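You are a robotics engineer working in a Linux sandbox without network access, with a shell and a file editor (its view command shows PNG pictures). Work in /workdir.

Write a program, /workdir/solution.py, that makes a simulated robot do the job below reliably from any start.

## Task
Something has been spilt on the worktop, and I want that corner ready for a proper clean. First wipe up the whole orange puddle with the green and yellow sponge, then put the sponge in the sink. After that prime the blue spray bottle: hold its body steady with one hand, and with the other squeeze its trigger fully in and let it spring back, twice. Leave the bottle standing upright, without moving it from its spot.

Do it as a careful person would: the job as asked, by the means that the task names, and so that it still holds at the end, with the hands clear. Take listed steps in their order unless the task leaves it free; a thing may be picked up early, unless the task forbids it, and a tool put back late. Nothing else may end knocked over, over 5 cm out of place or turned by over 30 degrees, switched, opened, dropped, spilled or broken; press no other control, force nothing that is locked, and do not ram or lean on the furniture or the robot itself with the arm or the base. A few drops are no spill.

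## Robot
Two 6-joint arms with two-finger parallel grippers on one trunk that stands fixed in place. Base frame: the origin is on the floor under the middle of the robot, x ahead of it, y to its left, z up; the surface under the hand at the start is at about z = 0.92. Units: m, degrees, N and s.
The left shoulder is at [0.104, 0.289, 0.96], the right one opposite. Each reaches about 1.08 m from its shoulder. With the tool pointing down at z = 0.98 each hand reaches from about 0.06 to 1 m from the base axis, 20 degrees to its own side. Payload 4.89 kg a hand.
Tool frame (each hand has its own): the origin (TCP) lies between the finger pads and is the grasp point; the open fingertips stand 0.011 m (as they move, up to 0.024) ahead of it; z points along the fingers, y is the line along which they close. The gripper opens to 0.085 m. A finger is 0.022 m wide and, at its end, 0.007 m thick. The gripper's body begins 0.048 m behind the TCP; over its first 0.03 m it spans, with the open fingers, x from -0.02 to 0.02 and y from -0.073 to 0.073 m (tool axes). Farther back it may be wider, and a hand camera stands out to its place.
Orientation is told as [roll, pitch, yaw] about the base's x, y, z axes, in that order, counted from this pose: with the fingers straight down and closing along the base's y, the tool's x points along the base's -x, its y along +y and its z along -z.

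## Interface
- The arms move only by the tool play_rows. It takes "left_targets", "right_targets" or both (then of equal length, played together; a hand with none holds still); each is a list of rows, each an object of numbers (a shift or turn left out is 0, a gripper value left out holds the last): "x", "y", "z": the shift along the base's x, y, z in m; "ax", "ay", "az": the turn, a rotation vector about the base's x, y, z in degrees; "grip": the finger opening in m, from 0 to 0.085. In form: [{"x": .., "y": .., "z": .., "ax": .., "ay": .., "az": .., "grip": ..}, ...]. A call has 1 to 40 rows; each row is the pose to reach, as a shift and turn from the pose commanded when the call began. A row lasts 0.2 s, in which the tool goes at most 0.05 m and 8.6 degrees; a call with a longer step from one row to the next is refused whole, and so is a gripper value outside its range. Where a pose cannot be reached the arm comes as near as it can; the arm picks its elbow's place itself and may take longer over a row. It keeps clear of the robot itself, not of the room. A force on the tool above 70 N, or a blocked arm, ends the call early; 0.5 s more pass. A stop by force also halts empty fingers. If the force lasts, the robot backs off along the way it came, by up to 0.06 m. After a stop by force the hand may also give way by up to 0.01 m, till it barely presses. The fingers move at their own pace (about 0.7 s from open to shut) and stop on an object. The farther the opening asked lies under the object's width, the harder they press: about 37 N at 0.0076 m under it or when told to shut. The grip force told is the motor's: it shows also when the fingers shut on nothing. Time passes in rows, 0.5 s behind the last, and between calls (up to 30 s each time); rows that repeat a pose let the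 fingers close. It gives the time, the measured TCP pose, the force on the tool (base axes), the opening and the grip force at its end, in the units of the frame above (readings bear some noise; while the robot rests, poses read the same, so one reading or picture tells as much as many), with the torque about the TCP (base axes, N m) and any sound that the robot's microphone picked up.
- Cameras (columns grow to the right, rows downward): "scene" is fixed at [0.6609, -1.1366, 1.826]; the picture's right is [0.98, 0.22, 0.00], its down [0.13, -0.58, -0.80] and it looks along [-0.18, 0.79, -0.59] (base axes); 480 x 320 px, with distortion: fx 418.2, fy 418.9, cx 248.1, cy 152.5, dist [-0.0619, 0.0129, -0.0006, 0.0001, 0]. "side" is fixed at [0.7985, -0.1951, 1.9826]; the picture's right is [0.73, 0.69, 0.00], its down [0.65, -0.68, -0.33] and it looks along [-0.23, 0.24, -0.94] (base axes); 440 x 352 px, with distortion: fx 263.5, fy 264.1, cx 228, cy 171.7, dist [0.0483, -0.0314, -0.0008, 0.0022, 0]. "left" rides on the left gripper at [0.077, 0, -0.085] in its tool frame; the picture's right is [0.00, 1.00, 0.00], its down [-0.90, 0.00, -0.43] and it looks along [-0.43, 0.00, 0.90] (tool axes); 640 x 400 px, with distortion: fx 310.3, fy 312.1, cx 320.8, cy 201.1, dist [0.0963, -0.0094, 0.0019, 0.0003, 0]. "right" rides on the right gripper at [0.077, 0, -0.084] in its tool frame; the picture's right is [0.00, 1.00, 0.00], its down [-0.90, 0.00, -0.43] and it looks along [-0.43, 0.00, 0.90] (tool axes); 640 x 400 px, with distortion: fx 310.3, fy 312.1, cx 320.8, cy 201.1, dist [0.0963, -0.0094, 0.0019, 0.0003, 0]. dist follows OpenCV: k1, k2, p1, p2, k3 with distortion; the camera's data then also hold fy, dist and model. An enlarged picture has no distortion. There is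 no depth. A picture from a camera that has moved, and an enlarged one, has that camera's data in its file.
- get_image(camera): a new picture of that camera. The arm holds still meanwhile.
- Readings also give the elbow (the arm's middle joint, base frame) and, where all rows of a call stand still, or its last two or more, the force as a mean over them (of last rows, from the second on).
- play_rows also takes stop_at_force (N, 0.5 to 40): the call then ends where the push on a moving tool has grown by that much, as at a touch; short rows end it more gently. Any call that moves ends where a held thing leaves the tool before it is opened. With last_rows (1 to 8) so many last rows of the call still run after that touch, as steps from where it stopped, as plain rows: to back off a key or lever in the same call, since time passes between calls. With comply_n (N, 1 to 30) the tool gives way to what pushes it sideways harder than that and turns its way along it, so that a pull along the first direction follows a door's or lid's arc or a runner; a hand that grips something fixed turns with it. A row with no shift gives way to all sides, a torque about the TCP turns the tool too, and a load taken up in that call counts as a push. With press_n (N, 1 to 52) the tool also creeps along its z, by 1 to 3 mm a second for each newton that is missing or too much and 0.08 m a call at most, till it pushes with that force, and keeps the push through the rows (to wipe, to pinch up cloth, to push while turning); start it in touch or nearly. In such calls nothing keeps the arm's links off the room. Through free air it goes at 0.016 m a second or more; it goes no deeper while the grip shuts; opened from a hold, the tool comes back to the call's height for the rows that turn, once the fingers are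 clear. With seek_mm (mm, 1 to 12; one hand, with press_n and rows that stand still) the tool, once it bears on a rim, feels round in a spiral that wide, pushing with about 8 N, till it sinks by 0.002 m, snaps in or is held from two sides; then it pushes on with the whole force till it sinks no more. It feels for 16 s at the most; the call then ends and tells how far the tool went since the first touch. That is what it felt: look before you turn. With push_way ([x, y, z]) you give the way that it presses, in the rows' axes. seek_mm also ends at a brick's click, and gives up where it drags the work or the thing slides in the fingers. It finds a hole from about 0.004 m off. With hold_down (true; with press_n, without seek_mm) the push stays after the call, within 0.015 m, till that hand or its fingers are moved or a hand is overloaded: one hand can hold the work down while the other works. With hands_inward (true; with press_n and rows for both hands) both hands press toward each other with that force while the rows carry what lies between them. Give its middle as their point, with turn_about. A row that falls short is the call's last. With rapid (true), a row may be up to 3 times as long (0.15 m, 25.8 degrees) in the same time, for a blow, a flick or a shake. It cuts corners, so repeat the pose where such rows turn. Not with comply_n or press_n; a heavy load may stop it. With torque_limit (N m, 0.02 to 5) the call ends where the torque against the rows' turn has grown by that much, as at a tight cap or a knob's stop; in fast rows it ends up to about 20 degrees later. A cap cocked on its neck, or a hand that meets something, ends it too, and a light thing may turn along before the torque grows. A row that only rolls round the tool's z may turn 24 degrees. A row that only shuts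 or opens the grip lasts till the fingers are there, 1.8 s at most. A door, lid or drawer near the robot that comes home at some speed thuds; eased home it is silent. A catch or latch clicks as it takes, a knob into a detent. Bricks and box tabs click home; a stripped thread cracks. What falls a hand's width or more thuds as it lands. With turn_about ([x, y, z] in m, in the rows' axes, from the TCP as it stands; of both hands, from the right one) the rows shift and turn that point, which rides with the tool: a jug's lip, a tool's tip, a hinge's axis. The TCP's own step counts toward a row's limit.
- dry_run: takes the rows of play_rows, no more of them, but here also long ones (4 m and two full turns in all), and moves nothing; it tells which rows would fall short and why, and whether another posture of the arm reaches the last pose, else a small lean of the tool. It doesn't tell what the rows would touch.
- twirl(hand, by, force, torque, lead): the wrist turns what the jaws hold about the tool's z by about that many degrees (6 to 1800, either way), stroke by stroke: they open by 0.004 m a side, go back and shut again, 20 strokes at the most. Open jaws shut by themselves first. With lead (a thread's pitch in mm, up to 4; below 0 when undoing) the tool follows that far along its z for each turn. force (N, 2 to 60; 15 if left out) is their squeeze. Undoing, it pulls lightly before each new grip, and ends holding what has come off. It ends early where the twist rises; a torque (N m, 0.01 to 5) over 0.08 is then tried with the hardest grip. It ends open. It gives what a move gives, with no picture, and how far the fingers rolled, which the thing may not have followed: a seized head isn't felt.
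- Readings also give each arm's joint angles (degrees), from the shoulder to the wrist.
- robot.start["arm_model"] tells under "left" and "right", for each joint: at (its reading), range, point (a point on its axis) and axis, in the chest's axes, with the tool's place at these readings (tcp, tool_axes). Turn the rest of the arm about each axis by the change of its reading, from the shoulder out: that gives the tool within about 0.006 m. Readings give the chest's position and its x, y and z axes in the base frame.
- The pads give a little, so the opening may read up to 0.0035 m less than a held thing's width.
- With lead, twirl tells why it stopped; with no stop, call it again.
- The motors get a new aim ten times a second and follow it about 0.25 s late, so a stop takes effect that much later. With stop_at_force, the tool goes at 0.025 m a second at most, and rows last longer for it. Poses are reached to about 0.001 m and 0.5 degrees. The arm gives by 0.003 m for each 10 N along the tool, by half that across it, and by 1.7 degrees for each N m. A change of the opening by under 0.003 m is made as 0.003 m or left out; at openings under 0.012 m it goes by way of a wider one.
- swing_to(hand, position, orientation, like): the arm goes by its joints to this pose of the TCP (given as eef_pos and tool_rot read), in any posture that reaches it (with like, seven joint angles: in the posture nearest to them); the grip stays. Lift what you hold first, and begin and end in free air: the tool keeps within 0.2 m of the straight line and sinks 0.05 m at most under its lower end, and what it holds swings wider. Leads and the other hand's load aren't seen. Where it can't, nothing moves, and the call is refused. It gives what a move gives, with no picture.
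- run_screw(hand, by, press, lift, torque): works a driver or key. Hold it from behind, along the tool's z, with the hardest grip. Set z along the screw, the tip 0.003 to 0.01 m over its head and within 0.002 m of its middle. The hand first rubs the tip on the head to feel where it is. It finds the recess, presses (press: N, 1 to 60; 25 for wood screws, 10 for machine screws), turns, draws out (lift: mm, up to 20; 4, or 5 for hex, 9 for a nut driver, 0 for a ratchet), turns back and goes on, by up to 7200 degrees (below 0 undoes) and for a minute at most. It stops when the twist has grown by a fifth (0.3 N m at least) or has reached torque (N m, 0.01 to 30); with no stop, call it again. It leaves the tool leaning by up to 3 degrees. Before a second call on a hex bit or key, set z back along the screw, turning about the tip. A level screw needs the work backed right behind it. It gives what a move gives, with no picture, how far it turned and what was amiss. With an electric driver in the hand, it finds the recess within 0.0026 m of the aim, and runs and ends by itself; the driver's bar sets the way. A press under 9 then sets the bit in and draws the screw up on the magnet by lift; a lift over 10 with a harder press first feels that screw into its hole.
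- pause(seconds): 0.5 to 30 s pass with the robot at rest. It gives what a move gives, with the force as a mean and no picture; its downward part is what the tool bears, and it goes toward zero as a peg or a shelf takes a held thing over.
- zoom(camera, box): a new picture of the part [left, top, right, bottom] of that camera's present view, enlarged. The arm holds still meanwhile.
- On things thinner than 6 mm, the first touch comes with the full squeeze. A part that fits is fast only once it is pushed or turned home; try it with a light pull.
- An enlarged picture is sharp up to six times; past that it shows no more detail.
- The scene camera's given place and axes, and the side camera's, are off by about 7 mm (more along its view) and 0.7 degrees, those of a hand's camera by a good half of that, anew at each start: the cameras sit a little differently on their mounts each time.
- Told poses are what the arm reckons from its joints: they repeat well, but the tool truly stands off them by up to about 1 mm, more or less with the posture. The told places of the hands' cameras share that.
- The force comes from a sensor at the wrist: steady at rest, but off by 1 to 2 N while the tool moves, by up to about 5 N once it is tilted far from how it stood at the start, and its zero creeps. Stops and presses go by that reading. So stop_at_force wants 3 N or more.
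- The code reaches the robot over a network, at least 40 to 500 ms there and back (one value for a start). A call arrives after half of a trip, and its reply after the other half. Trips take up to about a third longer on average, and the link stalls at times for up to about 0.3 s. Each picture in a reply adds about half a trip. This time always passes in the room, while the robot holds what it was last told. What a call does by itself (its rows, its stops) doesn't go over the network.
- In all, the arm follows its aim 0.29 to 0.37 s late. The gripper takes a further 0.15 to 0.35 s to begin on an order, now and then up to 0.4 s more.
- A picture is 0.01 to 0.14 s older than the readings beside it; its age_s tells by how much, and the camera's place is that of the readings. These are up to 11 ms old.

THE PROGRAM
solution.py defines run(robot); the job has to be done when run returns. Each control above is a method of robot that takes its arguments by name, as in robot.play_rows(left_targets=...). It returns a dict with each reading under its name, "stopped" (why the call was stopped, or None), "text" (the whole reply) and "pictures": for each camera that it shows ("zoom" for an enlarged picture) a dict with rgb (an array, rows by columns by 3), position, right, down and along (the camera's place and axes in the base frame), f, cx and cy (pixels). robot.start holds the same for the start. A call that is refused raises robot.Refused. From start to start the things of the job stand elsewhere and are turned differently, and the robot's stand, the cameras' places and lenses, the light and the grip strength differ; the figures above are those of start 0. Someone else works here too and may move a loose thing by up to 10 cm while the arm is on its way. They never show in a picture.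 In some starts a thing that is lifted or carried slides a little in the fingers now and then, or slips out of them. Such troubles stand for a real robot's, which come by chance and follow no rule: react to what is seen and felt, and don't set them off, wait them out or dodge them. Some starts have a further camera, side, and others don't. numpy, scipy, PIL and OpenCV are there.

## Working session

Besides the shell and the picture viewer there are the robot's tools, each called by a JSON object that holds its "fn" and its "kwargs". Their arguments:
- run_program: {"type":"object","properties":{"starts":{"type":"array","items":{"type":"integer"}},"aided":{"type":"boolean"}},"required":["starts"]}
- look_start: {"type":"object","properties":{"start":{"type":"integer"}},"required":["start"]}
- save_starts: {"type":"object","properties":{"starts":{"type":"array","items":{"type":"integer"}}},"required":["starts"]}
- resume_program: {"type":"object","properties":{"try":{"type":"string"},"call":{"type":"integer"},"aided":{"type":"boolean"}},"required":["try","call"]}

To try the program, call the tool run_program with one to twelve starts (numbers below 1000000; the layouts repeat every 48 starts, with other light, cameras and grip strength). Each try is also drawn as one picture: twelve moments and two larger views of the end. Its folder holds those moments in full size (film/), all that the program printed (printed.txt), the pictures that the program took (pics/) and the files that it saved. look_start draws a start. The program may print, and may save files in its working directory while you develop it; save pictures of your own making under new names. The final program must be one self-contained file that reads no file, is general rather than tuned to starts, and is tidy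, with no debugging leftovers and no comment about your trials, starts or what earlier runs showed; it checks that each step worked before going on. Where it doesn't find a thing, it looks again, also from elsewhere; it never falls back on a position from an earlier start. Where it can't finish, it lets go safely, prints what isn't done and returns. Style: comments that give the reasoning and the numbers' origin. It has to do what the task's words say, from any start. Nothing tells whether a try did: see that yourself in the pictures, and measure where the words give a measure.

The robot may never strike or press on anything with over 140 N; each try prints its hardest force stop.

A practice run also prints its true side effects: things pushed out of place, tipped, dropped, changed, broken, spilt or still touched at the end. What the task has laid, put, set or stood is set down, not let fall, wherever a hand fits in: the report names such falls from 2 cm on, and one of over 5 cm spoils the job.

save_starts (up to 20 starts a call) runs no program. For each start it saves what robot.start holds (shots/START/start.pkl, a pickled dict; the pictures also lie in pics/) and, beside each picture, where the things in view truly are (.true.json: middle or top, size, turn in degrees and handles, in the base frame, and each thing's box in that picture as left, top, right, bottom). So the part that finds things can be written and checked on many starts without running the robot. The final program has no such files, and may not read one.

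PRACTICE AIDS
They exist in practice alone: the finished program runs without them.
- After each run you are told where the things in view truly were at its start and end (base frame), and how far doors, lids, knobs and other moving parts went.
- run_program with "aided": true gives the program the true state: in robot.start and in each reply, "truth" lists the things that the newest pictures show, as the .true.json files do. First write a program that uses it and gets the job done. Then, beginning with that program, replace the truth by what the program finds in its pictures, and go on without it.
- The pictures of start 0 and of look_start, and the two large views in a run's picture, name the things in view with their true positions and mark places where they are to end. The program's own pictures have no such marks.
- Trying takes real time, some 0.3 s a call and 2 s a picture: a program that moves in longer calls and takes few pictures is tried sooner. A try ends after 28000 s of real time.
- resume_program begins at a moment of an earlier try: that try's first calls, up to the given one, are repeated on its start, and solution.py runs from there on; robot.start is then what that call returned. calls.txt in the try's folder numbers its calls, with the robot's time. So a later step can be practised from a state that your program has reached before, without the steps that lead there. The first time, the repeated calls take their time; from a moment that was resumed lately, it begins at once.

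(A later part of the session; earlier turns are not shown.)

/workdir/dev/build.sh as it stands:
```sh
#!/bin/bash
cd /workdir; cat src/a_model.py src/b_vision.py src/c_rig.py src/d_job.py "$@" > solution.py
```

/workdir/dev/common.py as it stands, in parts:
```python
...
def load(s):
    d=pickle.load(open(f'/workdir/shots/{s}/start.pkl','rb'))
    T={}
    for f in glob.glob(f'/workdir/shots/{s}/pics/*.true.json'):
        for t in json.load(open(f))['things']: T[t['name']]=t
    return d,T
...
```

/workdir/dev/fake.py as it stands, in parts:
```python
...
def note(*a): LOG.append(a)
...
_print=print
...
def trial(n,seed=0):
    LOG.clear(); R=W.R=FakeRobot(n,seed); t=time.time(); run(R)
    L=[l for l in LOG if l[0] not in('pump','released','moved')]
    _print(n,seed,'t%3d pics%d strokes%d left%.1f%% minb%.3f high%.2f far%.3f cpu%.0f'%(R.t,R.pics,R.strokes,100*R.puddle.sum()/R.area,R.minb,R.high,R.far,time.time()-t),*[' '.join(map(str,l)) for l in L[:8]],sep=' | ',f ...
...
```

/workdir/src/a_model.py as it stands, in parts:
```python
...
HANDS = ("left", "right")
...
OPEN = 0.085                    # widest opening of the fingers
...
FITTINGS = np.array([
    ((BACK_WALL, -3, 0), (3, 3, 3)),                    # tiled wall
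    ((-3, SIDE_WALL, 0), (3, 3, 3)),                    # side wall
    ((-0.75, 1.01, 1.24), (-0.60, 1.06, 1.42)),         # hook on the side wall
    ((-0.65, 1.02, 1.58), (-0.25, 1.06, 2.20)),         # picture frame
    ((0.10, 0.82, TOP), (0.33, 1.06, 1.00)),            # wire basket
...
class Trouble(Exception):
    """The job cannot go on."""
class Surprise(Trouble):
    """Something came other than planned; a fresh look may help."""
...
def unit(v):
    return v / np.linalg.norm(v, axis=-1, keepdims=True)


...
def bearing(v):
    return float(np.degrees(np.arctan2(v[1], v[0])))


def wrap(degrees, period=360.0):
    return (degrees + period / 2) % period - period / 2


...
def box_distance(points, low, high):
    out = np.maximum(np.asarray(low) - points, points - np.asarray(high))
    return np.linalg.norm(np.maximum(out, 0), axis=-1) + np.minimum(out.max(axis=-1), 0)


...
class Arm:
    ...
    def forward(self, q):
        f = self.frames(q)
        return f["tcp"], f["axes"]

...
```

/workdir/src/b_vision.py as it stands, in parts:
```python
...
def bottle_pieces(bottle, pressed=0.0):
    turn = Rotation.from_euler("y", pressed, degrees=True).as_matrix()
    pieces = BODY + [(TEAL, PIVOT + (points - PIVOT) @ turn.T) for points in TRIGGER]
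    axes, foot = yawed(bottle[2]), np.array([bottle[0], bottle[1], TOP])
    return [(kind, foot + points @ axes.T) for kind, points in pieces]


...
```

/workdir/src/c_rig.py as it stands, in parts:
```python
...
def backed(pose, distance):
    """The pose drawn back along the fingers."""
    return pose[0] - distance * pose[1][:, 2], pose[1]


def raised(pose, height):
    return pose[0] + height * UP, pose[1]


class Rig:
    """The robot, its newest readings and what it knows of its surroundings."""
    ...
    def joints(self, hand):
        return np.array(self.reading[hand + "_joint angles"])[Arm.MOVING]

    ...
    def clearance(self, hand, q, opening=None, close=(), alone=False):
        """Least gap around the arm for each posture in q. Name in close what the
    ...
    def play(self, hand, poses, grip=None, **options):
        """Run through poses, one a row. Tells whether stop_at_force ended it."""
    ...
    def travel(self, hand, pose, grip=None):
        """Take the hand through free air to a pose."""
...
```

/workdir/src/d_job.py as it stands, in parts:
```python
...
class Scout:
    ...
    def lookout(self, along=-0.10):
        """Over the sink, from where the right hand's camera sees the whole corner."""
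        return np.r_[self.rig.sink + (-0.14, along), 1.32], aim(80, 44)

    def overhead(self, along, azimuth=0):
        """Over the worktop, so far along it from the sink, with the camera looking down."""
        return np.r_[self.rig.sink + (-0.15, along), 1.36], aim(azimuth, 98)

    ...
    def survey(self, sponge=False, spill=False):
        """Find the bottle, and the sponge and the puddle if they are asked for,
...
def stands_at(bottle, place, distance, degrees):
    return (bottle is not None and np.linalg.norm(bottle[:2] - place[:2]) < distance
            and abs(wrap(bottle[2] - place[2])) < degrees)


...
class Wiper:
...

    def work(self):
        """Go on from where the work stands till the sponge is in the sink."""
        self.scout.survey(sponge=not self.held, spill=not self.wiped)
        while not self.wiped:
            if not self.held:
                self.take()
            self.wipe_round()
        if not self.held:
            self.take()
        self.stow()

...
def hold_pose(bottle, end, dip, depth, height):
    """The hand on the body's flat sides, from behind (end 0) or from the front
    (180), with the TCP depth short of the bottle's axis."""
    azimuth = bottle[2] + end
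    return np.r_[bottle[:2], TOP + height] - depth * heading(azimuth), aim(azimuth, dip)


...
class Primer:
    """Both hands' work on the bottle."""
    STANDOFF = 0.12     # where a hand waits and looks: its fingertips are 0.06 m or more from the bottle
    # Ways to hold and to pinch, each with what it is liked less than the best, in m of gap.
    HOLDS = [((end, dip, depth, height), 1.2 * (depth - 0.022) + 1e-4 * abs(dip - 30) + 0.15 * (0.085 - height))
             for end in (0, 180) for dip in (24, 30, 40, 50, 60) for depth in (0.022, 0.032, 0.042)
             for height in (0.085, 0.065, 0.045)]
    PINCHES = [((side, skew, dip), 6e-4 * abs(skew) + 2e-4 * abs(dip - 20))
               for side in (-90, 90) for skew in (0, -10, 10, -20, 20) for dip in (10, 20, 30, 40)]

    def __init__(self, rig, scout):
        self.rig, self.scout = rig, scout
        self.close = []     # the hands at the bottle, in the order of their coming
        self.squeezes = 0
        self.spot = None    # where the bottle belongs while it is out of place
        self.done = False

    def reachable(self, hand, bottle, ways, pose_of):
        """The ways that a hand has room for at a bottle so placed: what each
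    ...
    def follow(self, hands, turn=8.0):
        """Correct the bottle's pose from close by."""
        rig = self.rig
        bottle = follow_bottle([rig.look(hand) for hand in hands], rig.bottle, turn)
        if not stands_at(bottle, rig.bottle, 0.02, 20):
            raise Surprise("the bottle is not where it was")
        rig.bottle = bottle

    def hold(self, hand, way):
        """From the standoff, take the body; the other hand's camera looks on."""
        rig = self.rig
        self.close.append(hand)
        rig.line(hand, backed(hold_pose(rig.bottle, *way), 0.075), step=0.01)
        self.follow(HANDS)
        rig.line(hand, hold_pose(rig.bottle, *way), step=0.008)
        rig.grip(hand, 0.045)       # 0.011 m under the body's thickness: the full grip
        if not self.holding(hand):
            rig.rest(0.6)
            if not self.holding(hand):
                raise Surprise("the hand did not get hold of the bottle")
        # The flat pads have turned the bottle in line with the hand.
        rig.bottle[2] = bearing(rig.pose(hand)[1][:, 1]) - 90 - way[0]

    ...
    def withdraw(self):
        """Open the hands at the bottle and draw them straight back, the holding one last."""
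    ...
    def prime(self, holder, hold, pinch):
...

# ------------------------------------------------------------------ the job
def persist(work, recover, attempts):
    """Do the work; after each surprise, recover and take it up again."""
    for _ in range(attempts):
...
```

```bash
cd /workdir && cat src/b_vision.py
```

```text
# ------------------------------------------------------------------- vision
class View:
    """One picture: its camera's geometry and its pixels sorted by colour."""

    def __init__(self, picture):
        self.origin = np.array(picture["position"], float)
        self.axes = np.column_stack([picture[name] for name in ("right", "down", "along")])
        self.focal = np.array([picture["f"], picture.get("fy", picture["f"])])
        self.centre = np.array([picture["cx"], picture["cy"]])
        self.lens = np.array(picture.get("dist", np.zeros(5)), float)
        self.size = np.array(picture["rgb"].shape[1::-1])
        # Logs of red and blue over green do not change with the light's strength.
        # The 6 keeps the grain of black pixels from passing for a colour.
        level = np.log(cv2.GaussianBlur(picture["rgb"].astype(np.float32), (0, 0), 0.8) + 6)
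        self.light = level.mean(axis=2)
        red, blue = level[..., 0] - level[..., 1], level[..., 2] - level[..., 1]
        # Most of the room is grey: that tells the camera's colour cast.
        grey = (abs(red) < 0.3) & (abs(blue) < 0.35) & (self.light >= np.median(self.light))
        if grey.any():
            red, blue = red - np.median(red[grey]), blue - np.median(blue[grey])
        # The bounds lie in the gaps between the clusters that the colours form.
        self.red = red
        self.blue = (blue > 0.36) & (red < -0.08) & (blue > -0.6 * red)
        self.teal = (red < -0.30) & (blue > 0.22 * red) & (blue < 0.15 - 0.3 * red) & ~self.blue
        self.green = (red < -0.25) & (blue < 0.25 * red - 0.06)
        self.pale = (red < -0.17) & ~self.blue      # green under glare
        self.yellow = (blue < -0.42) & (red < -0.42 * blue) & ~self.green
        self.dark = level.max(axis=2) < np.log(20)
        self.free = np.ones(red.shape, bool)    # what no arm or other known thing hides

    def project(self, points):
        """Pixels of points; those far outside the picture are drawn in to its surroundings."""
        p = (points - self.origin) @ self.axes
        flat = p[..., :2] / np.maximum(p[..., 2:], 0.005)
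        x, y = flat[..., 0], flat[..., 1]
        k1, k2, p1, p2, k3 = self.lens
        square = np.minimum(x * x + y * y, 2.0)     # the lens model holds within the picture only
        bent = flat * (1 + square * (k1 + square * (k2 + square * k3)))[..., None]
        skew = np.stack([2 * p1 * x * y + p2 * (square + 2 * x * x), 2 * p2 * x * y + p1 * (square + 2 * y * y)], -1)
        pixels = self.centre + self.focal * (bent + skew * (square < 2.0)[..., None])
        return np.where(p[..., 2:] > 0, np.clip(pixels, -2e4, 2e4), -2e4)

    def rays(self, pixels):
        matrix = np.array([[self.focal[0], 0, self.centre[0]], [0, self.focal[1], self.centre[1]], [0, 0, 1]])
        flat = cv2.undistortPoints(np.asarray(pixels, float).reshape(-1, 1, 2), matrix, self.lens)[:, 0]
        return unit(np.c_[flat, np.ones(len(flat))] @ self.axes.T)

    def behind_balls(self, centres, radii):
        """This view less the pixels that look at any of these balls."""
        coarse = self.size // 4
        grid = np.stack(np.meshgrid(*(4 * np.arange(n) + 1.5 for n in coarse)), -1)
        offsets = centres - self.origin
        square = (offsets ** 2).sum(axis=1) - radii ** 2
        outside = square > 0.02 ** 2        # leaves out the camera's own housing
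        hit = (self.rays(grid) @ offsets[outside].T > np.sqrt(square[outside])).any(axis=1)
        return self.without(hit.reshape(coarse[::-1]), 0)

    def behind(self, pieces, margin):
        """This view less the pixels that look at any of these convex pieces."""
        window, kinds = self.draw(pieces)
        mask = np.zeros(self.free.shape)
        mask[window] = kinds
        return self.without(mask, margin)

    def carried(self, start, end):
        """The view's geometry once its hand has gone from one pose to another."""
        view, turn = copy.copy(self), end[1] @ start[1].T
        view.origin, view.axes = end[0] + turn @ (self.origin - start[0]), turn @ self.axes
        return view

    def without(self, mask, margin):
        view = copy.copy(self)
        mask = cv2.resize(mask.astype(np.uint8), self.size, interpolation=cv2.INTER_NEAREST)
        view.free = self.free & ~grow(mask, margin)
        return view

    def sample(self, image, points):
        """An image's values at points, and which of the points are in sight."""
        pixels = np.rint(self.project(points)).astype(int)
        column, row = np.clip(pixels, 0, self.size - 1).T
        seen = ((pixels >= 0) & (pixels < self.size)).all(axis=-1).T & self.free[row, column]
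        return image[row, column].T, seen.T

    def draw(self, pieces):
        """Paint convex pieces (kind, corner points), the farthest first. Gives
        the part of the picture that they fall in and the kinds there."""
        pixels = self.project(np.vstack([points for _, points in pieces]))
        low = np.clip(np.floor(pixels.min(axis=0)), 0, self.size - 1).astype(int)
        high = np.clip(np.ceil(pixels.max(axis=0)), 0, self.size - 1).astype(int) + 1
        canvas = np.zeros((high - low)[::-1], np.uint8)
        outlines = np.split(np.rint(16 * (pixels - low)).astype(np.int32), np.cumsum([len(p) for _, p in pieces]))
        distances = [np.linalg.norm(points.mean(axis=0) - self.origin) for _, points in pieces]
        for index in np.argsort(distances)[::-1]:
            if outlines[index].min() > -16 * 1e4:       # else it lies behind the camera
                cv2.fillConvexPoly(canvas, cv2.convexHull(outlines[index]), pieces[index][0], shift=4)
        return np.s_[low[1]:high[1], low[0]:high[0]], canvas


def grow(mask, radius):
    disc = cv2.getStructuringElement(cv2.MORPH_ELLIPSE, (2 * radius + 1,) * 2)
    return cv2.dilate(mask.astype(np.uint8), disc) > 0


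def corners(low, high):
    return np.array(np.meshgrid(*zip(low, high))).reshape(3, -1).T


def hoops(profile):
    """Points round the bottle at these rows of its profile. The section is
    between an ellipse and a rectangle."""
    angle = np.linspace(0, 2 * np.pi, 20, endpoint=False)
    points = []
    for height, wide, thick in profile:
        power = 1 - 0.3 * min((wide - thick) / 0.015, 1)
        x, y = (np.sign(v) * abs(v) ** power for v in (np.cos(angle), np.sin(angle)))
        points.append(np.c_[wide * x, thick * y, np.full(20, height)])
    return np.vstack(points)


def slab(outline, half):
    """Corner points of an outline (x, z in mm) that is twice half thick."""
    return np.array([(x, y, z) for x, z in outline for y in (-half, half)]) / 1000


BLUE, MIXED, TEAL, WHITE = 1, 2, 3, 4
BODY = [(MIXED, hoops(PROFILE[0:3])), (BLUE, hoops(PROFILE[2:7])), (BLUE, hoops(PROFILE[6:8])),
        (BLUE, hoops(PROFILE[7:9])), (BLUE, hoops(PROFILE[8:10])), (TEAL, hoops(PROFILE[10:12])),
        (TEAL, hoops([(0.225, 0.010, 0.010), (0.238, 0.010, 0.010)])),
        (WHITE, slab([(-39, 228), (-31, 263), (-24, 267), (-18, 238), (-33, 225)], 12)),
        (WHITE, slab([(-24, 267), (44, 270), (45, 251), (12, 240), (-18, 238)], 12)),
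        (TEAL, slab([(45, 251), (58, 251), (58, 267), (45, 267)], 8))]
TRIGGER = [slab([(40, 245), (47, 218), (39, 218), (33, 245)], 7), slab([(47, 218), (44, 200), (38, 200), (39, 218)], 7)]
PIVOT = np.array([0.036, 0.0, 0.248])
STROKE = 20.0       # degrees that the trigger turns till it is fully in


def bottle_pieces(bottle, pressed=0.0):
    turn = Rotation.from_euler("y", pressed, degrees=True).as_matrix()
    pieces = BODY + [(TEAL, PIVOT + (points - PIVOT) @ turn.T) for points in TRIGGER]
    axes, foot = yawed(bottle[2]), np.array([bottle[0], bottle[1], TOP])
    return [(kind, foot + points @ axes.T) for kind, points in pieces]


class Match:
    """How well a model's outline covers the colours that it should. Each
    view brings a table: what each pixel counts for each kind of piece."""

    def __init__(self, views, table, near):
        self.views = views
        self.tables = [np.stack([np.zeros(view.free.shape)] + table(view)).astype(np.float32) * view.free
                       for view in views]
        # A pixel counts by its area at the thing, in square cm.
        self.areas = [(100 * np.linalg.norm(view.origin - near) / view.focal[0]) ** 2 for view in views]

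    def __call__(self, pieces):
        total = 0.0
        for view, table, area in zip(self.views, self.tables, self.areas):
            window, kinds = view.draw(pieces)
            total += area * float(np.take_along_axis(table[(slice(None),) + window], kinds[None], axis=0).sum())
        return total

    def share(self, pieces, kind):
        """Of the model's pieces of one kind: how much has the right colour where
        it is in sight and lit, and how many square cm that is judged on."""
        right = judged = 1e-9
        for view, table, area in zip(self.views, self.tables, self.areas):
            window, kinds = view.draw(pieces)
            part = (kinds == kind) & view.free[window] & ~view.dark[window]
            right += area * (part & (table[kind][window] > 0)).sum()
            judged += area * part.sum()
        return right / judged, judged


def climb(score, start, steps, rounds):
    """Pattern search: the best point near start, and its score."""
    point, steps, best = np.array(start, float), np.array(steps, float), score(start)
    moves = np.vstack([np.eye(len(point)), -np.eye(len(point))])
    for _ in range(rounds):
        for _ in range(12):
            before = best
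            for move in moves * steps:
                value = score(point + move)
                if value > best:
                    point, best = point + move, value
            if best == before:
                break
        steps = steps / 2
    return point, best


def mounting_error(view, tcp, axes):
    """How far a hand's camera sits from where it is said to, in the tool frame.
    The open pads are in each of its pictures, and their place is known: the
    shift is sought that lays their edges, each light on one side and dark on
    the other, on the picture's. None where they do not show clearly."""
    half, tip, rear, face, step = 0.0115, 0.010, -0.0285, OPEN / 2, 0.0008
    pairs = []
    for s in (-1, 1):
        for z in np.linspace(rear + 0.002, tip - 0.004, 14):    # along the dark face
            pairs += [((half, s * (face + step), z), (half - step, s * face, z)),
                      ((-half - step, s * face, z), (-half + step, s * face, z))]
        for x in np.linspace(0.004 - half, half - 0.004, 10):   # its tip
            pairs.append(((x, s * face, tip + 1.5 * step), (x, s * face, tip - 1.5 * step)))
        for y in face + np.linspace(0.001, 0.005, 6):           # the rear of the lit side
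            pairs.append(((half, s * y, rear + step), (half, s * y, rear - step)))
    points = np.reshape(pairs, (-1, 3))

    def score(shifts):
        pixels = view.project(tcp + (points - np.reshape(shifts, (-1, 1, 3))) @ axes.T).astype(np.float32)
        light = cv2.remap(view.light, pixels, None, cv2.INTER_LINEAR, borderMode=cv2.BORDER_REPLICATE)
        return np.tanh((light[:, 0::2] - light[:, 1::2]) / 0.6).mean(axis=1).squeeze()

    # Three to four times the error that the task states, most along the view.
    shifts = np.mgrid[-13:14, -11:12, -16:17].reshape(3, -1).T / 1000
    shift, value = climb(score, shifts[np.argmax(score(shifts))], [0.0005] * 3, 2)
    return shift if value > 0.5 else None


def plane(x_from, x_to, y_from, y_to, pitch):
    """A grid of points at the height of the worktop."""
    x, y = np.meshgrid(np.arange(x_from, x_to, pitch), np.arange(y_from, y_to, pitch), indexing="ij")
    return np.stack([x, y, np.full(x.shape, TOP)], axis=-1)


def find_sink(views):
    """Middle of the sink, or None: where the four edges of its opening and of
    the rim round it all lie on steps of the brightness."""
    pitch = 0.002
    grid = plane(0.15, 1.15, -0.8, 0.4, pitch)
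    sides = np.zeros((4,) + grid.shape[:2], np.float32)
    for view in views:
        light, seen = view.sample(view.light, grid)
        light, seen = cv2.GaussianBlur(light, (0, 0), 1.2), ~grow(~seen, 4)
        for across in (0, 1):
            step, along = np.gradient(light, axis=across), abs(np.gradient(light, axis=1 - across))
            length = int(1.8 * BASIN[1 - across] / pitch)
            box = (length, 1) if across == 0 else (1, length)
            for way, sign in enumerate((-1, 1)):    # it is darker inside the opening than on the rim
                inner = cv2.blur(np.clip(sign * step - along, 0, 0.08) * seen, box) / 0.08
                outer = cv2.blur(np.clip(abs(step) - along, 0, 0.04) * seen, box) / 0.04
                inner, outer = (np.roll(edge, -sign * int(round(half[across] / pitch)), axis=across)
                                for edge, half in ((inner, BASIN), (outer, RIM)))
                sides[2 * across + way] += cv2.GaussianBlur(inner + 0.5 * outer, (0, 0), 1.0)
    row, column = np.unravel_index(np.sqrt(sides + 0.02).sum(axis=0).argmax(), grid.shape[:2])
    # A clear side scores about 1; one of the four may be hidden.
    return grid[row, column, :2] if np.sort(sides[:, row, column])[1] > 0.35 else None


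def bottle_table(view):
    ours = view.blue | view.teal
    against = np.where(view.dark, -0.2, -1.0)           # black pixels tell little
    return [np.where(view.blue, 1.0, np.where(view.teal, 0.0, against)),
            np.where(ours, 1.0, 0.25 * against),        # the labels bear white and yellow too
            np.where(view.teal, 2.0, np.where(view.blue, 0.0, against)),
            np.where(ours, -1.0, np.where(view.dark, -0.3, 0.0))]


def follow_bottle(views, guess, turn=8.0):
    """The pose (x, y, yaw) of the upright bottle near a guess, or None if it
    does not stand there. With turn 0 the yaw is kept."""
    match = Match(views, bottle_table, np.r_[guess[:2], TOP + 0.15])
    pose = climb(lambda pose: match(bottle_pieces(pose)), guess, (0.004, 0.004, turn), 4)[0]
    share, judged = match.share(bottle_pieces(pose), BLUE)
    return pose if share > 0.75 and judged > 6 else None


def find_bottle(views, sink, lead=5.0):
    """The pose of the upright bottle anywhere on the worktop, or None. Its front
    counts as found where it fits better than its back by lead square cm."""
    places = plane(sink[0] + FRONT_EDGE, sink[0] + BACK_WALL, sink[1], sink[1] + SIDE_WALL, 0.01).reshape(-1, 3)
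    taken = box_distance(places[:, None] - np.r_[sink, 0], FITTINGS[:, 0], FITTINGS[:, 1]).min(axis=1)
    places = places[taken > 0.02]
    # Nothing else is blue from 0.1 to 0.2 m over the worktop in every view.
    votes = 0
    for view in views:
        blue, seen = view.sample(grow(view.blue, 1), places[:, None] + UP * np.arange(0.10, 0.205, 0.01)[:, None])
        votes = votes + (seen * (blue - 0.3)).sum(axis=1)
    place = places[np.argmax(votes)]
    match = Match(views, bottle_table, place + 0.15 * UP)

    def score(pose):
        return match(bottle_pieces(pose))

    rough = climb(score, max(((*place[:2], yaw) for yaw in range(0, 180, 30)), key=score), (0.01, 0.01, 20), 2)[0]
    best = max((rough + (0, 0, turn) for turn in range(0, 360, 20)), key=score)
    # The body is alike from both ends: only the trigger and the nozzle tell the front.
    fits = sorted((climb(score, best + (0, 0, turn), (0.004, 0.004, 8), 2) for turn in (0, 180)), key=lambda f: f[1])
    return follow_bottle(views, fits[1][0]) if fits[1][1] - fits[0][1] >= lead else None


def trigger_angle(view, bottle):
    """How far the trigger stands in, in degrees, or None if it does not show."""
    pose = follow_bottle([view], bottle, turn=0)
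    if pose is None:
        return None
    match = Match([view], lambda view: [np.where(view.teal, 1.0, np.where(view.dark, 0.0, -0.5))] * 4,
                  np.r_[pose[:2], TOP + 0.22])
    scores = {angle: match(bottle_pieces(pose, angle)[-2:]) for angle in range(-4, 26, 2)}
    angle = max(scores, key=scores.get)
    return angle if scores[angle] > 0.5 else None


class Sponge:
    """The sponge at rest: the middle of its underside, the way that its longer
    level side points, and its length, width and height as it lies."""

    def __init__(self, foot, yaw, size):
        self.foot, self.yaw, self.size = np.array(foot, float), yaw, np.array(size)

    def pieces(self):
        half = self.size / 2
        cut = [corners((-x, -y, 0), (x, y, self.size[2]))       # its corners are rounded
               for x, y in ((half[0], half[1] - 0.004), (half[0] - 0.004, half[1]))]
        return [(1, self.foot + np.vstack(cut) @ yawed(self.yaw).T)]


def sponge_table(view):
    return [np.select([view.green | view.yellow, view.dark, view.pale], [1.0, -0.1, 0.3], -1.0)]


def find_sponge(views, sink, last=None):
    """The sponge, on the worktop or in the sink and on whichever face, or None.
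    The search also starts from where it was last, as from close by little of it shows."""
    places = plane(sink[0] + FRONT_EDGE, sink[0] + BACK_WALL, sink[1] - 0.4, sink[1] + SIDE_WALL, 0.005)
    in_basin = (abs(places[..., :2] - sink) < BASIN).all(axis=-1)
    places[in_basin, 2] = BASIN_FLOOR
    votes = np.zeros(in_basin.shape)
    for view in views:
        ours, seen = view.sample(view.green | view.yellow, places + 0.02 * UP)
        # The basin's floor is in sight only through its opening.
        through = places + (view.origin - places) * (TOP - BASIN_FLOOR) / (view.origin[2] - BASIN_FLOOR)
        seen &= ~in_basin | (abs(through[..., :2] - sink) < BASIN).all(axis=-1)
        votes += seen * (ours - 0.2)
    place = places[np.unravel_index(cv2.blur(votes, (11, 11)).argmax(), votes.shape)]
    match = Match(views, sponge_table, place)
    fits = []
    for order, odds in (([0, 1, 2], 1.0), ([0, 2, 1], 0.9), ([1, 2, 0], 0.8)):      # flat is likeliest
        def lying(pose):
            return Sponge((pose[0], pose[1], place[2]), pose[2], SPONGE[order])

        def score(pose):
            return match(lying(pose).pieces())

        seeds = sorted(((place[0], place[1], yaw) for yaw in range(0, 180, 30)), key=score)[-3:]
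        seeds += [] if last is None else [(last.foot[0], last.foot[1], last.yaw)]
        rough = max((climb(score, seed, (0.008, 0.008, 12), 2) for seed in seeds), key=lambda fit: fit[1])[0]
        pose, value = climb(score, rough, (0.004, 0.004, 6), 4)
        fits.append((odds * value, lying(pose)))
    sponge = max(fits, key=lambda fit: fit[0])[1]
    share, judged = match.share(sponge.pieces(), 1)
    return sponge if share > 0.7 and judged > 15 else None


class Spill:
    """A map of the worktop left of the sink: where it is orange, and where it
    has been seen since it was last wiped."""
    PITCH = 0.002

    def __init__(self, sink):
        self.sink = sink
        self.cells = plane(sink[0] + FRONT_EDGE + 0.015, sink[0] + BACK_WALL - 0.03,
                           sink[1] + RIM[1] + 0.01, sink[1] + SIDE_WALL - 0.03, self.PITCH)
        self.orange, self.seen, self.site = (np.zeros(self.cells.shape[:2], bool) for _ in range(3))

    def around(self, mask, distance):
        return grow(mask, int(round(distance / self.PITCH)))

    def take_in(self, view, bottle):
        """Enter what a view shows. The puddle is 0.15 to 0.3 redder than the worktop
        (in the log of red over green). A shadow is redder too, by a tenth of what
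        it is darker; with that taken off, the clean worktop stays under 0.04."""
        boxes = [(1, corners(*box) + np.r_[self.sink, 0]) for box in FITTINGS[4:-1]]
        view = view.behind(boxes + bottle_pieces(bottle), 1).without(view.blue | view.teal, 1)
        view = view.without(cv2.medianBlur((view.green | view.yellow).astype(np.uint8), 5), 4)
        red, seen = view.sample(cv2.blur(view.red + 0.1 * view.light, (3, 3)), self.cells)
        if seen.any():
            self.orange |= seen & (red - np.median(red[seen]) > 0.10)
            self.seen |= seen

    def tidy(self):
        """Keep the patches that belong to the puddle, and widen its site to them."""
        count, labels, stats, _ = cv2.connectedComponentsWithStats(self.orange.astype(np.uint8))
        areas = np.r_[0, stats[1:, cv2.CC_STAT_AREA]] * self.PITCH ** 2
        near = self.site
        if not near.any() and areas.max() > 0.02 ** 2:
            near = self.around(labels == areas.argmax(), 0.05)
        # Specks under 4 by 4 mm are the camera's grain.
        self.orange = np.isin(labels, [i for i in np.unique(labels[near]) if areas[i] > 0.004 ** 2])
        self.site |= self.around(self.orange, 0.02)

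    def unseen(self, bottle):
        """The cells of the site that a camera could show but has not."""
        return self.site & ~self.seen & (bottle_distance(self.cells + 0.01 * UP, bottle) > 0.006)

    def forget(self):
        self.orange[:], self.seen[:] = False, False
```

```bash
cd /workdir && cat dev/fake.py; cat dev/common.py; cat dev/t20.py; cat dev/x_log.py; cat dev/t19.py
```

```text
"""Kinematic stand-in for the robot: true places instead of vision; checks planners."""
from common import *
import sys,time
for f in ('a_model','b_vision','c_rig','d_job'): exec(open('/workdir/src/%s.py'%f).read())
LOG=[]
def note(*a): LOG.append(a)
def true_sponge(T):
    c=np.array(T['sponge']['corners'])[:,:2]; e=[c[1]-c[0],c[3]-c[0],c[2]-c[0]]; e.sort(key=np.linalg.norm)
    return np.array(T['sponge']['centre']),wrap(bearing(e[1]),180)
class W: pass
class FakeRobot:
    class Refused(Exception): pass
    def __init__(s,n,seed=0):
        d,T=load(n); s.start=d; s.r={k:v for k,v in d.items() if k!='pictures'}; s.arms={h:Arm(h,d) for h in HANDS}
        s.sink=np.array(T['sink']['top'][:2]); s.bottle=true_bottle(T); c,y=true_sponge(T); s.sponge=Sponge(np.r_[c[:2],TOP],y,SPONGE)
        g=np.random.default_rng(seed*100+n)
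        s.centre=s.sink+(-0.161,0.634)
        if seed:
            for _ in range(1000):
                b=s.bottle+np.r_[g.uniform(0.03,0.1)*heading(g.uniform(0,360))[:2],g.uniform(-30,30)]*(seed%2)
                sp=Sponge(s.sponge.foot+g.uniform(0.03,0.1)*heading(g.uniform(0,360))*(1-seed%2),y+g.uniform(-30,30),SPONGE); P=sp.pieces()[0][1]
                ok=lambda P:(P[:,0]>s.sink[0]-0.29).all() and (P[:,1]>s.sink[1]+0.27).all() and box_distance(P[:,None]-np.r_[s.sink,0],FITTINGS[:,0],FITTINGS[:,1]).min()>0.02
                if ok(P) and ok(bottle_pieces(b)[0][1]) and bottle_distance(P,b).min()>0.02 and bottle_distance(np.r_[s.centre,TOP+0.01],b)>0.05: s.bottle,s.sponge=b,sp; break
        s.cells=Spill(s.sink).cells; s.puddle=(np.linalg.norm((s.cells[...,:2]-s.centre)/(0.044,0.05),axis=-1)<1)&(bottle_distance(s.cells+0.01*UP,s.bottle)>0)
        s.area=s.puddle.sum(); s.held=None; s.t=0; s.pics=0; s.strokes=0; s.minb=1; s.high=0; s.base={h:View(d['pictures'][h]) for h in HANDS}; s.p0={h:s.pose(h) for h in HANDS}; s.hb=None; s.bottle0=s.bottle.copy(); s.far=0
    def pose(s,h): return np.array(s.r[h+'_eef_pos']),Rotation.from_euler('xyz',s.r[h+'_tool_rot'],degrees=True).as_matrix()*[-1,1,-1]
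    def pause(s,seconds): s.t+=seconds; return dict(s.r)
    def play_rows(s,left_targets=None,right_targets=None,**o):
        h='left' if left_targets else 'right'; rows=left_targets or right_targets; assert len(rows)<=40
        p0,R0=s.pose(h); pp,RR=p0,R0; s.t+=0.2*len(rows)+0.7; s.r['stopped']=None; qq=np.array(s.r[h+'_joint angles'])[Arm.MOVING]
        s.strokes+='press_n' in o
        for r in rows:
            p=p0+[r.get(k,0) for k in 'xyz']; R=Rotation.from_rotvec([r.get('a'+k,0) for k in 'xyz'],degrees=True).as_matrix()@R0
            assert np.linalg.norm(p-pp)<0.05 and np.degrees(Rotation.from_matrix(R@RR.T).magnitude())<8.6,'step'
            q=s.arms[h].inverse(p,R)
            if q is None: LOG.append(('!unreachable',h,p.round(2).tolist())); q=qq
            if abs(q-qq).max()>25: LOG.append(('!jump',h,(q-qq).round().tolist()))
            pp,RR,qq=p,R,q; s.r[h+'_eef_pos']=p; s.r[h+'_tool_rot']=Rotation.from_matrix(R*[-1,1,-1]).as_euler('xyz',degrees=True); s.r[h+'_joint angles']=np.insert(q,2,0)
            if 'grip' in r:
                g=r['grip']; s.r[h+'_finger_gap']=g; s.r[h+'_gripper_force']=0
                if g>0.06:
                    if h=='left': s.held=None
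                    if s.hb and s.hb[0]==h: s.hb=None
                elif np.linalg.norm(p-s.sponge.foot)<0.05: s.held=((s.sponge.foot-p)@R); s.r[h+'_gripper_force']=10
                else:
                    s.r[h+'_finger_gap']=0.056 if p[2]<1.07 else 0.052; s.r[h+'_gripper_force']=28
                    if p[2]<1.07: s.hb=(h,(np.r_[s.bottle[:2],TOP]-p)@R,s.bottle[2]-bearing(R[:,1]))
            if s.hb and s.hb[0]==h:
                s.bottle=np.r_[(p+R@s.hb[1])[:2],s.hb[2]+bearing(R[:,1])]; s.far=max(s.far,np.linalg.norm((s.bottle-s.bottle0)[:2]))
            if h=='left' and s.held is not None:
                s.sponge=Sponge(p+R@s.held,bearing(R[:,1])-90,SPONGE); s.high=max(s.high,s.sponge.foot[2]-TOP)
                if 'press_n' in o: s.puddle&=~(abs(((s.cells-s.sponge.foot)@yawed(s.sponge.yaw))[...,:2])<SPONGE[:2]/2).all(-1)
            C,rad,part=s.arms[h].balls(q,hand_balls(s.r[h+'_finger_gap'])); s.minb=min(s.minb,(bottle_distance(C,s.bottle)-rad)[0][part<FINGER].min())
        return dict(s.r)
def look(self,camera,bare=False):
    R=self.robot; R.pics+=1
    if camera not in HANDS: return R.base['left']
    v=R.base[camera].carried(R.p0[camera],R.pose(camera))
    centres, radii, _ = zip(*map(self.balls, HANDS))
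    v=v.behind_balls(np.hstack(centres)[0], np.hstack(radii) + 0.002)
    return v
Rig.look=look
def take_in(self,view,bottle):
    R=W.R; view=view.behind(bottle_pieces(bottle)+R.sponge.pieces(),1); _,seen=view.sample(view.free,self.cells)
    self.orange|=seen&R.puddle; self.seen|=seen
Spill.take_in=take_in
mounting_error=lambda *a: np.zeros(3)
find_sink=lambda v: W.R.sink
find_bottle=lambda v,s,lead=0: W.R.bottle.copy()
follow_bottle=lambda v,g,turn=8: W.R.bottle.copy()
def find_sponge(v,s,last=None):
    sp=W.R.sponge; return Sponge(np.r_[sp.foot[:2],BASIN_FLOOR if sp.foot[2]<0.8 else TOP],sp.yaw,sp.size)
trigger_angle=lambda v,b: None
_print=print
def print(*a): LOG.append(a)
def trial(n,seed=0):
    LOG.clear(); R=W.R=FakeRobot(n,seed); t=time.time(); run(R)
    L=[l for l in LOG if l[0] not in('pump','released','moved')]
    _print(n,seed,'t%3d pics%d strokes%d left%.1f%% minb%.3f high%.2f far%.3f cpu%.0f'%(R.t,R.pics,R.strokes,100*R.puddle.sum()/R.area,R.minb,R.high,R.far,time.time()-t),*[' '.join(map(str,l)) for l in L[:8]],sep=' | ',flush=True)
if __name__=='__main__':
    seed=int(sys.argv[1])
    for n in (map(int,sys.argv[2:]) if sys.argv[2:] else starts()): trial(n,seed)
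import pickle, json, glob, os, numpy as np
def load(s):
    d=pickle.load(open(f'/workdir/shots/{s}/start.pkl','rb'))
    T={}
    for f in glob.glob(f'/workdir/shots/{s}/pics/*.true.json'):
        for t in json.load(open(f))['things']: T[t['name']]=t
    return d,T
def starts():
    return sorted(int(x) for x in os.listdir('/workdir/shots') if os.path.exists(f'/workdir/shots/{x}/start.pkl'))
import cv2
def project(p,P):
    P=np.asarray(P,float).reshape(-1,3)-p['position']
    x=P@p['right'];y=P@p['down'];z=P@p['along']
    x=x/z;y=y/z
    d=p.get('dist')
    if d is not None:
        k1,k2,p1,p2,k3=d; r2=x*x+y*y; g=1+k1*r2+k2*r2*r2+k3*r2**3
        x,y=x*g+2*p1*x*y+p2*(r2+2*x*x), y*g+p1*(r2+2*y*y)+2*p2*x*y
    return np.c_[p['f']*x+p['cx'],p.get('fy',p['f'])*y+p['cy']],z
def ortho(p,x0,x1,y0,y1,z,res):
    xs=np.arange(x1,x0,-res); ys=np.arange(y1,y0,-res)
    X,Y=np.meshgrid(xs,ys,indexing='ij')
    uv,d=project(p,np.c_[X.ravel(),Y.ravel(),np.full(X.size,z)])
    uv[d<0.02]=-10
    uv=uv.reshape(X.shape+(2,)).astype(np.float32)
    return cv2.remap(p['rgb'],uv[...,0],uv[...,1],cv2.INTER_LINEAR),xs,ys
from PIL import Image, ImageDraw
def rectify(p,O,U,V,u0,u1,v0,v1,res,grid=0.01,lab=0.02):
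    us=np.arange(u0,u1,res); vs=np.arange(v1,v0,-res)
    UU,VV=np.meshgrid(us,vs)
    P=np.array(O)+UU[...,None]*np.array(U)+VV[...,None]*np.array(V)
    uv,d=project(p,P); uv=uv.reshape(UU.shape+(2,)).astype(np.float32)
    a=cv2.remap(p['rgb'],uv[...,0],uv[...,1],cv2.INTER_CUBIC)
    a=(255*(a/255.)**0.7).astype(np.uint8)
    im=Image.fromarray(a); D=ImageDraw.Draw(im,'RGBA')
    for u in np.arange(np.ceil(u0/grid),u1/grid)*grid:
        x=(u-u0)/res; D.line([(x,0),(x,im.height)],fill=(255,255,0,60))
        if abs(u/lab-round(u/lab))<1e-3: D.text((x+1,0),'%d'%round(u*1000),fill='red')
    for v in np.arange(np.ceil(v0/grid),v1/grid)*grid:
        y=(v1-v)/res; D.line([(0,y),(im.width,y)],fill=(255,255,0,60))
        if abs(v/lab-round(v/lab))<1e-3: D.text((0,y),'%d'%round(v*1000),fill='red')
    return im
def hcat(ims):
    o=Image.new('RGB',(sum(i.width for i in ims),max(i.height for i in ims))); x=0
    for i in ims:o.paste(i,(x,0));x+=i.width
    return o
def vcat(ims):
    o=Image.new('RGB',(max(i.width for i in ims),sum(i.height for i in ims))); x=0
    for i in ims:o.paste(i,(0,x));x+=i.height
    return o
def ray(p,u,v):
    K=np.array([[p['f'],0,p['cx']],[0,p.get('fy',p['f']),p['cy']],[0,0,1]])
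    x,y=cv2.undistortPoints(np.array([[[u,v]]],float),K,p.get('dist',np.zeros(5)))[0,0]
    d=x*p['right']+y*p['down']+p['along']; return np.array(p['position']),d/np.linalg.norm(d)
def tri(rays):
    A=sum(np.eye(3)-np.outer(d,d) for o,d in rays); b=sum((np.eye(3)-np.outer(d,d))@o for o,d in rays)
    return np.linalg.solve(A,b)
def hit(r,ax,val):
    o,d=r; return o+d*(val-o[ax])/d[ax]
def true_bottle(T):
    b=T['glass cleaner spray']; yaw=b['yaw']+180; a=np.radians(yaw)
    return np.array([b['centre'][0]-0.003*np.cos(a),b['centre'][1]-0.003*np.sin(a),(yaw+180)%360-180])
from v import *
exec(open('/workdir/src/d_job.py').read())
for n in starts():
    rig,d,T=rig_for(n); rig.sink=np.array(T['sink']['top'][:2]); b=rig.bottle=true_bottle(T); P=Primer(rig,None); t=time.time()
    print(n,str(P.plan(b)).replace(' ',''),'%.1f'%(time.time()-t),end=' | ')


import pickle, sys, time
def note(*a):
    with open('log.txt','a') as f: print(*[np.round(x,4).tolist() if isinstance(x,(np.ndarray,float)) else x for x in a],file=f)
class Spy:
    def __init__(s,r): s.r=r; s.start=r.start; s.Refused=r.Refused; s.last={}; s.reading=r.start; s.shots=[]; s.truth(r.start)
    def truth(s,r):
        for t in r.get('truth') or []:
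            if t['name']=='sponge':
                c=np.array(t['corners'])[:,:2]; e=sorted([c[1]-c[0],c[3]-c[0],c[2]-c[0]],key=np.linalg.norm); v=(t['centre'],round(wrap(bearing(e[1]),180)),t['top_z'])
            elif t['name']=='glass cleaner spray':
                y=t['yaw']+180; v=((np.array(t['centre'])-0.003*heading(y)).round(3).tolist(),wrap(y),t['tilt'])
            elif 'trigger' in t['name']: v=t['now']
            else: continue
            if s.last.get(t['name'])!=v: note('        TRUE',t['name'],v); s.last[t['name']]=v
    def who(s):
        f=sys._getframe(2); n=[]
        while f and len(n)<3:
            if f.f_code.co_name not in('play','<lambda>','<listcomp>','<genexpr>'): n.append(f.f_code.co_name)
            f=f.f_back
        return '<'.join(n)
    def tell(s,r,hs,w):
        s.reading=r
        for h in hs: note('%6.1f'%r['t'],w,h,r[h+'_eef_pos'],r[h+'_tool_rot'],'F',r[h+'_ft_force'],'gap',r[h+'_finger_gap'],r[h+'_gripper_force'],r['stopped'] or '',*[(k,r[k]) for k in r if 'sound' in k])
        return r
    def play_rows(s,**k): return s.tell(s.r.play_rows(**k),[h for h in HANDS if h+'_targets' in k],s.who())
    def pause(s,**k): return s.tell(s.r.pause(**k),HANDS,s.who())
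    def get_image(s,camera):
        r=s.r.get_image(camera=camera); note('    pic',len(s.shots),camera,s.who()); s.truth(r)
        p=dict(r['pictures'][camera]); p.update(camera=camera,truth=r.get('truth'),reading={k:v for k,v in s.reading.items() if k not in('pictures','truth')}); s.shots.append(p)
        return r
def _spy(name,show):
    f=globals()[name]
    def g(*a,**k):
        r=f(*a,**k); note('        '+name,None if r is None else show(r)); return r
    globals()[name]=g
for _n in ('find_sink','find_bottle','follow_bottle','mounting_error'): _spy(_n,lambda r:np.round(r,4).tolist())
_spy('find_sponge',lambda r:(r.foot.round(4).tolist(),round(wrap(r.yaw,180)),r.size.tolist()))
_tidy=Spill.tidy
def _t(s): _tidy(s); note('        spill mm2',4*int(s.orange.sum()),'site',4*int(s.site.sum()),'unseen',4*int((s.site&~s.seen).sum()))
Spill.tidy=_t
_run=run
def run(robot):
    s=Spy(robot)
    try: _run(s)
    finally: pickle.dump({'start':robot.start,'shots':s.shots},open('spy.pkl','wb'))
from v import *
exec(open('/workdir/src/d_job.py').read())
def pg(a,b,i,j):
    G=np.linalg.norm(a[0][i][:,None]-b[0][j],axis=-1)-a[1][:,None]-b[1]-0.03*(np.minimum(a[2][:,None],b[2])<=1); k,l=np.unravel_index(G.argmin(),G.shape); return '%d(%d,%d)'%(G.min()*1000,a[2][k],b[2][l])
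for n in (34,36):
    rig,d,T=rig_for(n); rig.sink=np.array(T['sink']['top'][:2]); b=rig.bottle=true_bottle(T); P=Primer(rig,None)
    HOLDS=[((end,dip,depth),0) for end in (0,180) for dip in (24,30,35,40,45,50,55,60) for depth in (0.022,0.032,0.042)]
    for h in HANDS:
        H=P.reachable(h,b,HOLDS,hold_pose); Q=P.reachable(OTHER[h],b,P.PINCHES,pinch_pose); o=[]
        for s,w,A in H:
            for t,x,B in Q:
                o.append((min(gap_between((A[0][[0,0,0]],)+A[1:],B)),round(s*1000),w,round(t*1000),x,[pg(A,B,i,j) for i,j in ((2,2),(1,2),(0,2),(0,1),(0,0))]))
        o.sort(key=lambda e:-e[0])
        for e in o[:5]: print(n,h,*e[1:])
```

```bash
cd /workdir && cp -r src /tmp/src_bak1 && python3 - <<'EOF'
p='src/d_job.py'; s=open(p).read()
s=s.replace('''1e-4 * abs(dip - 30) + 0.15 * (0.085 - height))''','''1e-4 * abs(dip - 30) + 0.5 * (0.085 - height))''')
s=s.replace('''        self.spot = None    # where the bottle belongs while it is out of place
''','''        self.spot = None    # the bottle's pose when a hand first took hold of it
''')
s=s.replace('''        # The flat pads have turned the bottle in line with the hand.
''','''        if self.spot is None:
            self.spot = rig.bottle.copy()
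        # The flat pads have turned the bottle in line with the hand.
''')
a=s.index('''    def work(self):
        rig = self.rig
        self.scout.survey()
        if self.squeezes < 2:''')
b=s.index('''

# ------------------------------------------------------------------ the job''')
s=s[:a]+'''    def way_to_turn(self, target):
        """The left hand's best way to hold the bottle both as it stands and at the target, or None."""
        ends = [{way: score for score, way, _ in self.reachable("left", bottle, self.HOLDS, hold_pose)}
                for bottle in (self.rig.bottle, target)]
        return max(sorted(ends[0].keys() & ends[1].keys()), key=lambda way: min(end[way] for end in ends), default=None)

    def workable_pose(self):
        """For a bottle that the two hands cannot both get at as it stands: the least
        turn on its spot that helps. Only where the right arm is too short even so is
        it also drawn nearer, by so little that its foot still covers the spot's middle."""
        rig = self.rig
        spot = rig.bottle if self.spot is None else self.spot
        nearer = np.r_[unit(rig.arms["right"].base[:2] - spot[:2]), 0]
        fittings = FITTINGS + np.r_[rig.sink, 0]
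        for shift in (0, 0.01, 0.02, 0.03, 0.04):
            for turn in sorted(range(-90, 91, 15), key=abs):
                target = spot + shift * nearer + (0, 0, turn)
                body = np.vstack([bottle_pieces(spot + share * (target - spot))[0][1] for share in (0.5, 1)])
                # It has to work also if the bottle ends 0.004 m and 4 degrees off.
                if (box_distance(body[:, None], fittings[:, 0], fittings[:, 1]).min() > 0.005
                        and all(self.plan(target - 0.004 * nearer + (0, 0, off)) for off in (-4, 4))
                        and self.way_to_turn(target)):
                    return target
        raise Trouble("the two hands cannot both reach the bottle on its spot")

    def turn_to(self, target):
        """Turn the bottle with the left hand. Raised by about what the arm
        gives under its weight, it glides on the worktop and does not tip."""
        rig, way = self.rig, self.way_to_turn(target)
        if way is None:
            raise Trouble("the left hand has no room to turn the bottle")
        rig.travel("right", self.scout.lookout())
        rig.travel("left", backed(hold_pose(rig.bottle, *way), self.STANDOFF), OPEN)
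        self.follow(HANDS)
        self.hold("left", way)
        path = [hold_pose(rig.bottle + share * wrap(target - rig.bottle), *way) for share in np.linspace(0, 1, 25)]
        rig.play("left", [raised(pose, 0.0015) for pose in path] + path[-1:] * 2)
        rig.bottle = target.copy()
        self.withdraw()
        self.follow(HANDS)

    def work(self):
        """Go on from where the work stands till the bottle is primed and the hands are away."""
        rig = self.rig
        self.scout.survey()
        if self.squeezes < 2:
            if self.plan(rig.bottle) is None:
                self.turn_to(self.workable_pose())
                self.scout.survey()
            plan = self.plan(rig.bottle)
            note("plan", plan)
            if plan is None:
                raise Surprise("the two hands cannot both reach the bottle")
            self.prime(*plan)
            self.follow(HANDS)
            note("moved", rig.bottle - self.spot)
        if not stands_at(rig.bottle, self.spot, 0.008, 10):     # twice the cameras' error
            self.turn_to(self.spot)
            note("put back", rig.bottle - self.spot)
            if not stands_at(rig.bottle, self.spot, 0.012, 15):
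                raise Surprise("the bottle is off its spot")
        self.done = True
        rig.travel("right", self.scout.lookout())
        rig.travel("left", self.scout.overhead(0.66))
'''+s[b:]
open(p,'w').write(s)
EOF
cd dev && OMP_NUM_THREADS=1 timeout 550 python3 fake.py 0 2 31 36 34 8 25 41
```

```text
2 | 0 | t204 pics54 strokes2 left0.0% minb0.012 high0.14 far0.030 cpu10 | plan ('right', (180, 24, 0.032, 0.085), (90, 0, 20)) | put back [-1.11022302e-16  0.00000000e+00 -5.68434189e-14] | All done.
31 | 0 | t198 pics54 strokes2 left0.0% minb0.012 high0.13 far0.000 cpu6 | plan ('right', (180, 24, 0.032, 0.085), (90, 0, 20)) | put back [ 0.00000000e+00 -5.55111512e-17  0.00000000e+00] | All done.
36 | 0 | t208 pics55 strokes3 left0.0% minb0.000 high0.12 far0.000 cpu7 | plan ('left', (0, 50, 0.042, 0.085), (90, 0, 20)) | put back [5.55111512e-17 0.00000000e+00 0.00000000e+00] | All done.
34 | 0 | t144 pics37 strokes2 left0.0% minb0.003 high0.15 far0.000 cpu5 | plan ('left', (180, 40, 0.022, 0.045), (-90, -10, 20)) | All done.
8 | 0 | t145 pics36 strokes2 left0.0% minb0.012 high0.14 far0.000 cpu5 | plan ('right', (180, 24, 0.042, 0.085), (90, 0, 20)) | All done.
25 | 0 | t160 pics43 strokes2 left0.0% minb0.007 high0.40 far0.000 cpu10 | Looking again: the left hand has no free way to [0.55 0.51 1.01]. | plan ('left', (0, 30, 0.022, 0.085), (90, 0, 20)) | All done.
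41 | 0 | t159 pics43 strokes2 left0.0% minb0.012 high0.41 far0.000 cpu8 | Looking again: the left hand has no free way to [0.52 0.48 1.01]. | plan ('right', (0, 24, 0.022, 0.085), (-90, 0, 20)) | All done.
```

```bash
cd /workdir/dev && cat > t21.py <<'EOF'
import sys
sys.argv=['x','0']+sys.argv[1:]
exec(open('fake.py').read().split("if __name__")[0])
_route=Rig.route
def route(self,hand,goal):
    w=_route(self,hand,goal)
    if len(self.load[hand]):
        a=self.arms[hand]; s=self.joints(hand)
        P=a.forward(np.array([s,goal]))
        _print('route',s.round(),goal.round(),'az',round(bearing(P[1][0][:,1])-90),round(bearing(P[1][1][:,1])-90),P[0].round(2).tolist(),'ends',self.clearance(hand,np.array([s,goal])).round(3),None if w is None else a.forward(np.array(w))[0][1:-1].round(2).tolist(),'bottle',self.bottle.round(2))
    return w
Rig.route=route
for n in sys.argv[2:]: trial(int(n),0)
EOF
OMP_NUM_THREADS=1 python3 t21.py 25 41
```

```text
route [ 27.  40.  54.  74. 110. 138.] [-19.  17.  89.  81. 104. 152.] az -253 -192 [[0.64, 0.07, 1.01], [0.55, 0.51, 1.01]] ends [0.038 0.053] None bottle [  0.59   0.22 -27.  ]
route [ 27.  40.  50.  69. 110. 138.] [14. 19. 31. 42. 88. 14.] az -253 0 [[0.64, 0.07, 1.04], [0.51, 0.16, 1.36]] ends [0.033 0.096] [[0.52, 0.02, 1.19]] bottle [  0.59   0.22 -27.  ]
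route [14. 19. 31. 42. 88. 14.] [-20.   7.  46.  46.  93. -20.] az 0 0 [[0.51, 0.16, 1.36], [0.51, 0.46, 1.36]] ends [0.096 0.096] [] bottle [  0.59   0.22 -27.  ]
route [-20.   7.  46.  46.  93. -20.] [-43. -23. 139. 138.  73. -36.] az 0 3 [[0.51, 0.46, 1.36], [0.47, 0.52, 1.01]] ends [0.096 0.053] [] bottle [  0.59   0.22 -27.  ]
route [-43. -23. 139. 138.  73. -36.] [ -43.  -15.  122.   89.   69. -134.] az 3 -87 [[0.47, 0.52, 1.01], [0.42, 0.46, 1.01]] ends [0.053 0.053] [[0.47, 0.56, 1.02]] bottle [  0.59   0.22 -27.  ]
route [ -43.  -15.  122.   89.   69. -134.] [ -27.    3.   98.   90.   65. -116.] az -87 -87 [[0.42, 0.46, 1.01], [0.58, 0.41, 1.07]] ends [0.053 0.081] [] bottle [  0.59   0.22 -27.  ]
route [ -27.    3.   98.   90.   65. -116.] [ 38.  55.  32.  82. 118. 100.] az -87 60 [[0.58, 0.41, 1.07], [0.69, -0.11, 1.01]] ends [0.081 0.055] [[0.72, 0.21, 1.2], [0.59, -0.13, 1.02]] bottle [  0.59   0.22 -27.  ]
25 | 0 | t160 pics43 strokes2 left0.0% minb0.007 high0.40 far0.000 cpu10 | Looking again: the left hand has no free way to [0.55 0.51 1.01]. | plan ('left', (0, 30, 0.022, 0.085), (90, 0, 20)) | All done.
route [  2. -27. 133. 114.  77. -60.] [-32.  -5. 116. 110.  75. -94.] az -63 -62 [[0.37, 0.22, 1.01], [0.52, 0.48, 1.01]] ends [0.031 0.053] None bottle [ 0.49  0.25 43.  ]
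route [  2. -28. 129. 108.  77. -60.] [16. 11. 42. 45. 88. 16.] az -63 0 [[0.37, 0.22, 1.04], [0.46, 0.16, 1.36]] ends [0.037 0.096] [[0.37, 0.22, 1.1], [0.37, 0.22, 1.18]] bottle [ 0.49  0.25 43.  ]
route [16. 11. 42. 45. 88. 16.] [-23.  -0.  55.  47.  93. -22.] az 0 0 [[0.46, 0.16, 1.36], [0.46, 0.46, 1.36]] ends [0.096 0.096] [] bottle [ 0.49  0.25 43.  ]
route [-23.  -0.  55.  47.  93. -22.] [-40. -21. 131. 122.  80. -41.] az 0 -2 [[0.46, 0.46, 1.36], [0.45, 0.52, 1.01]] ends [0.096 0.053] [] bottle [ 0.49  0.25 43.  ]
route [-40. -21. 131. 122.  80. -41.] [ -39.  -26.  128.   93.   79. -132.] az -2 -92 [[0.45, 0.52, 1.01], [0.37, 0.44, 1.01]] ends [0.053 0.053] [] bottle [ 0.49  0.25 43.  ]
route [ -39.  -26.  128.   93.   79. -132.] [ -23.   -4.  104.   93.   76. -116.] az -92 -92 [[0.37, 0.44, 1.01], [0.53, 0.41, 1.07]] ends [0.053 0.068] [] bottle [ 0.49  0.25 43.  ]
route [ -23.   -4.  104.   93.   76. -116.] [ 37.  39.  59.  95. 105.  97.] az -92 60 [[0.53, 0.41, 1.07], [0.61, -0.09, 1.01]] ends [0.068 0.076] [[0.67, 0.28, 1.09], [0.58, -0.01, 1.03]] bottle [ 0.49  0.25 43.  ]
41 | 0 | t159 pics43 strokes2 left0.0% minb0.012 high0.41 far0.000 cpu8 | Looking again: the left hand has no free way to [0.52 0.48 1.01]. | plan ('right', (0, 24, 0.022, 0.085), (-90, 0, 20)) | All done.
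```

```bash
cd /workdir && dev/build.sh dev/x_log.py && python3 -c "import ast;ast.parse(open('solution.py').read())" && echo ok
```

```text
ok
```

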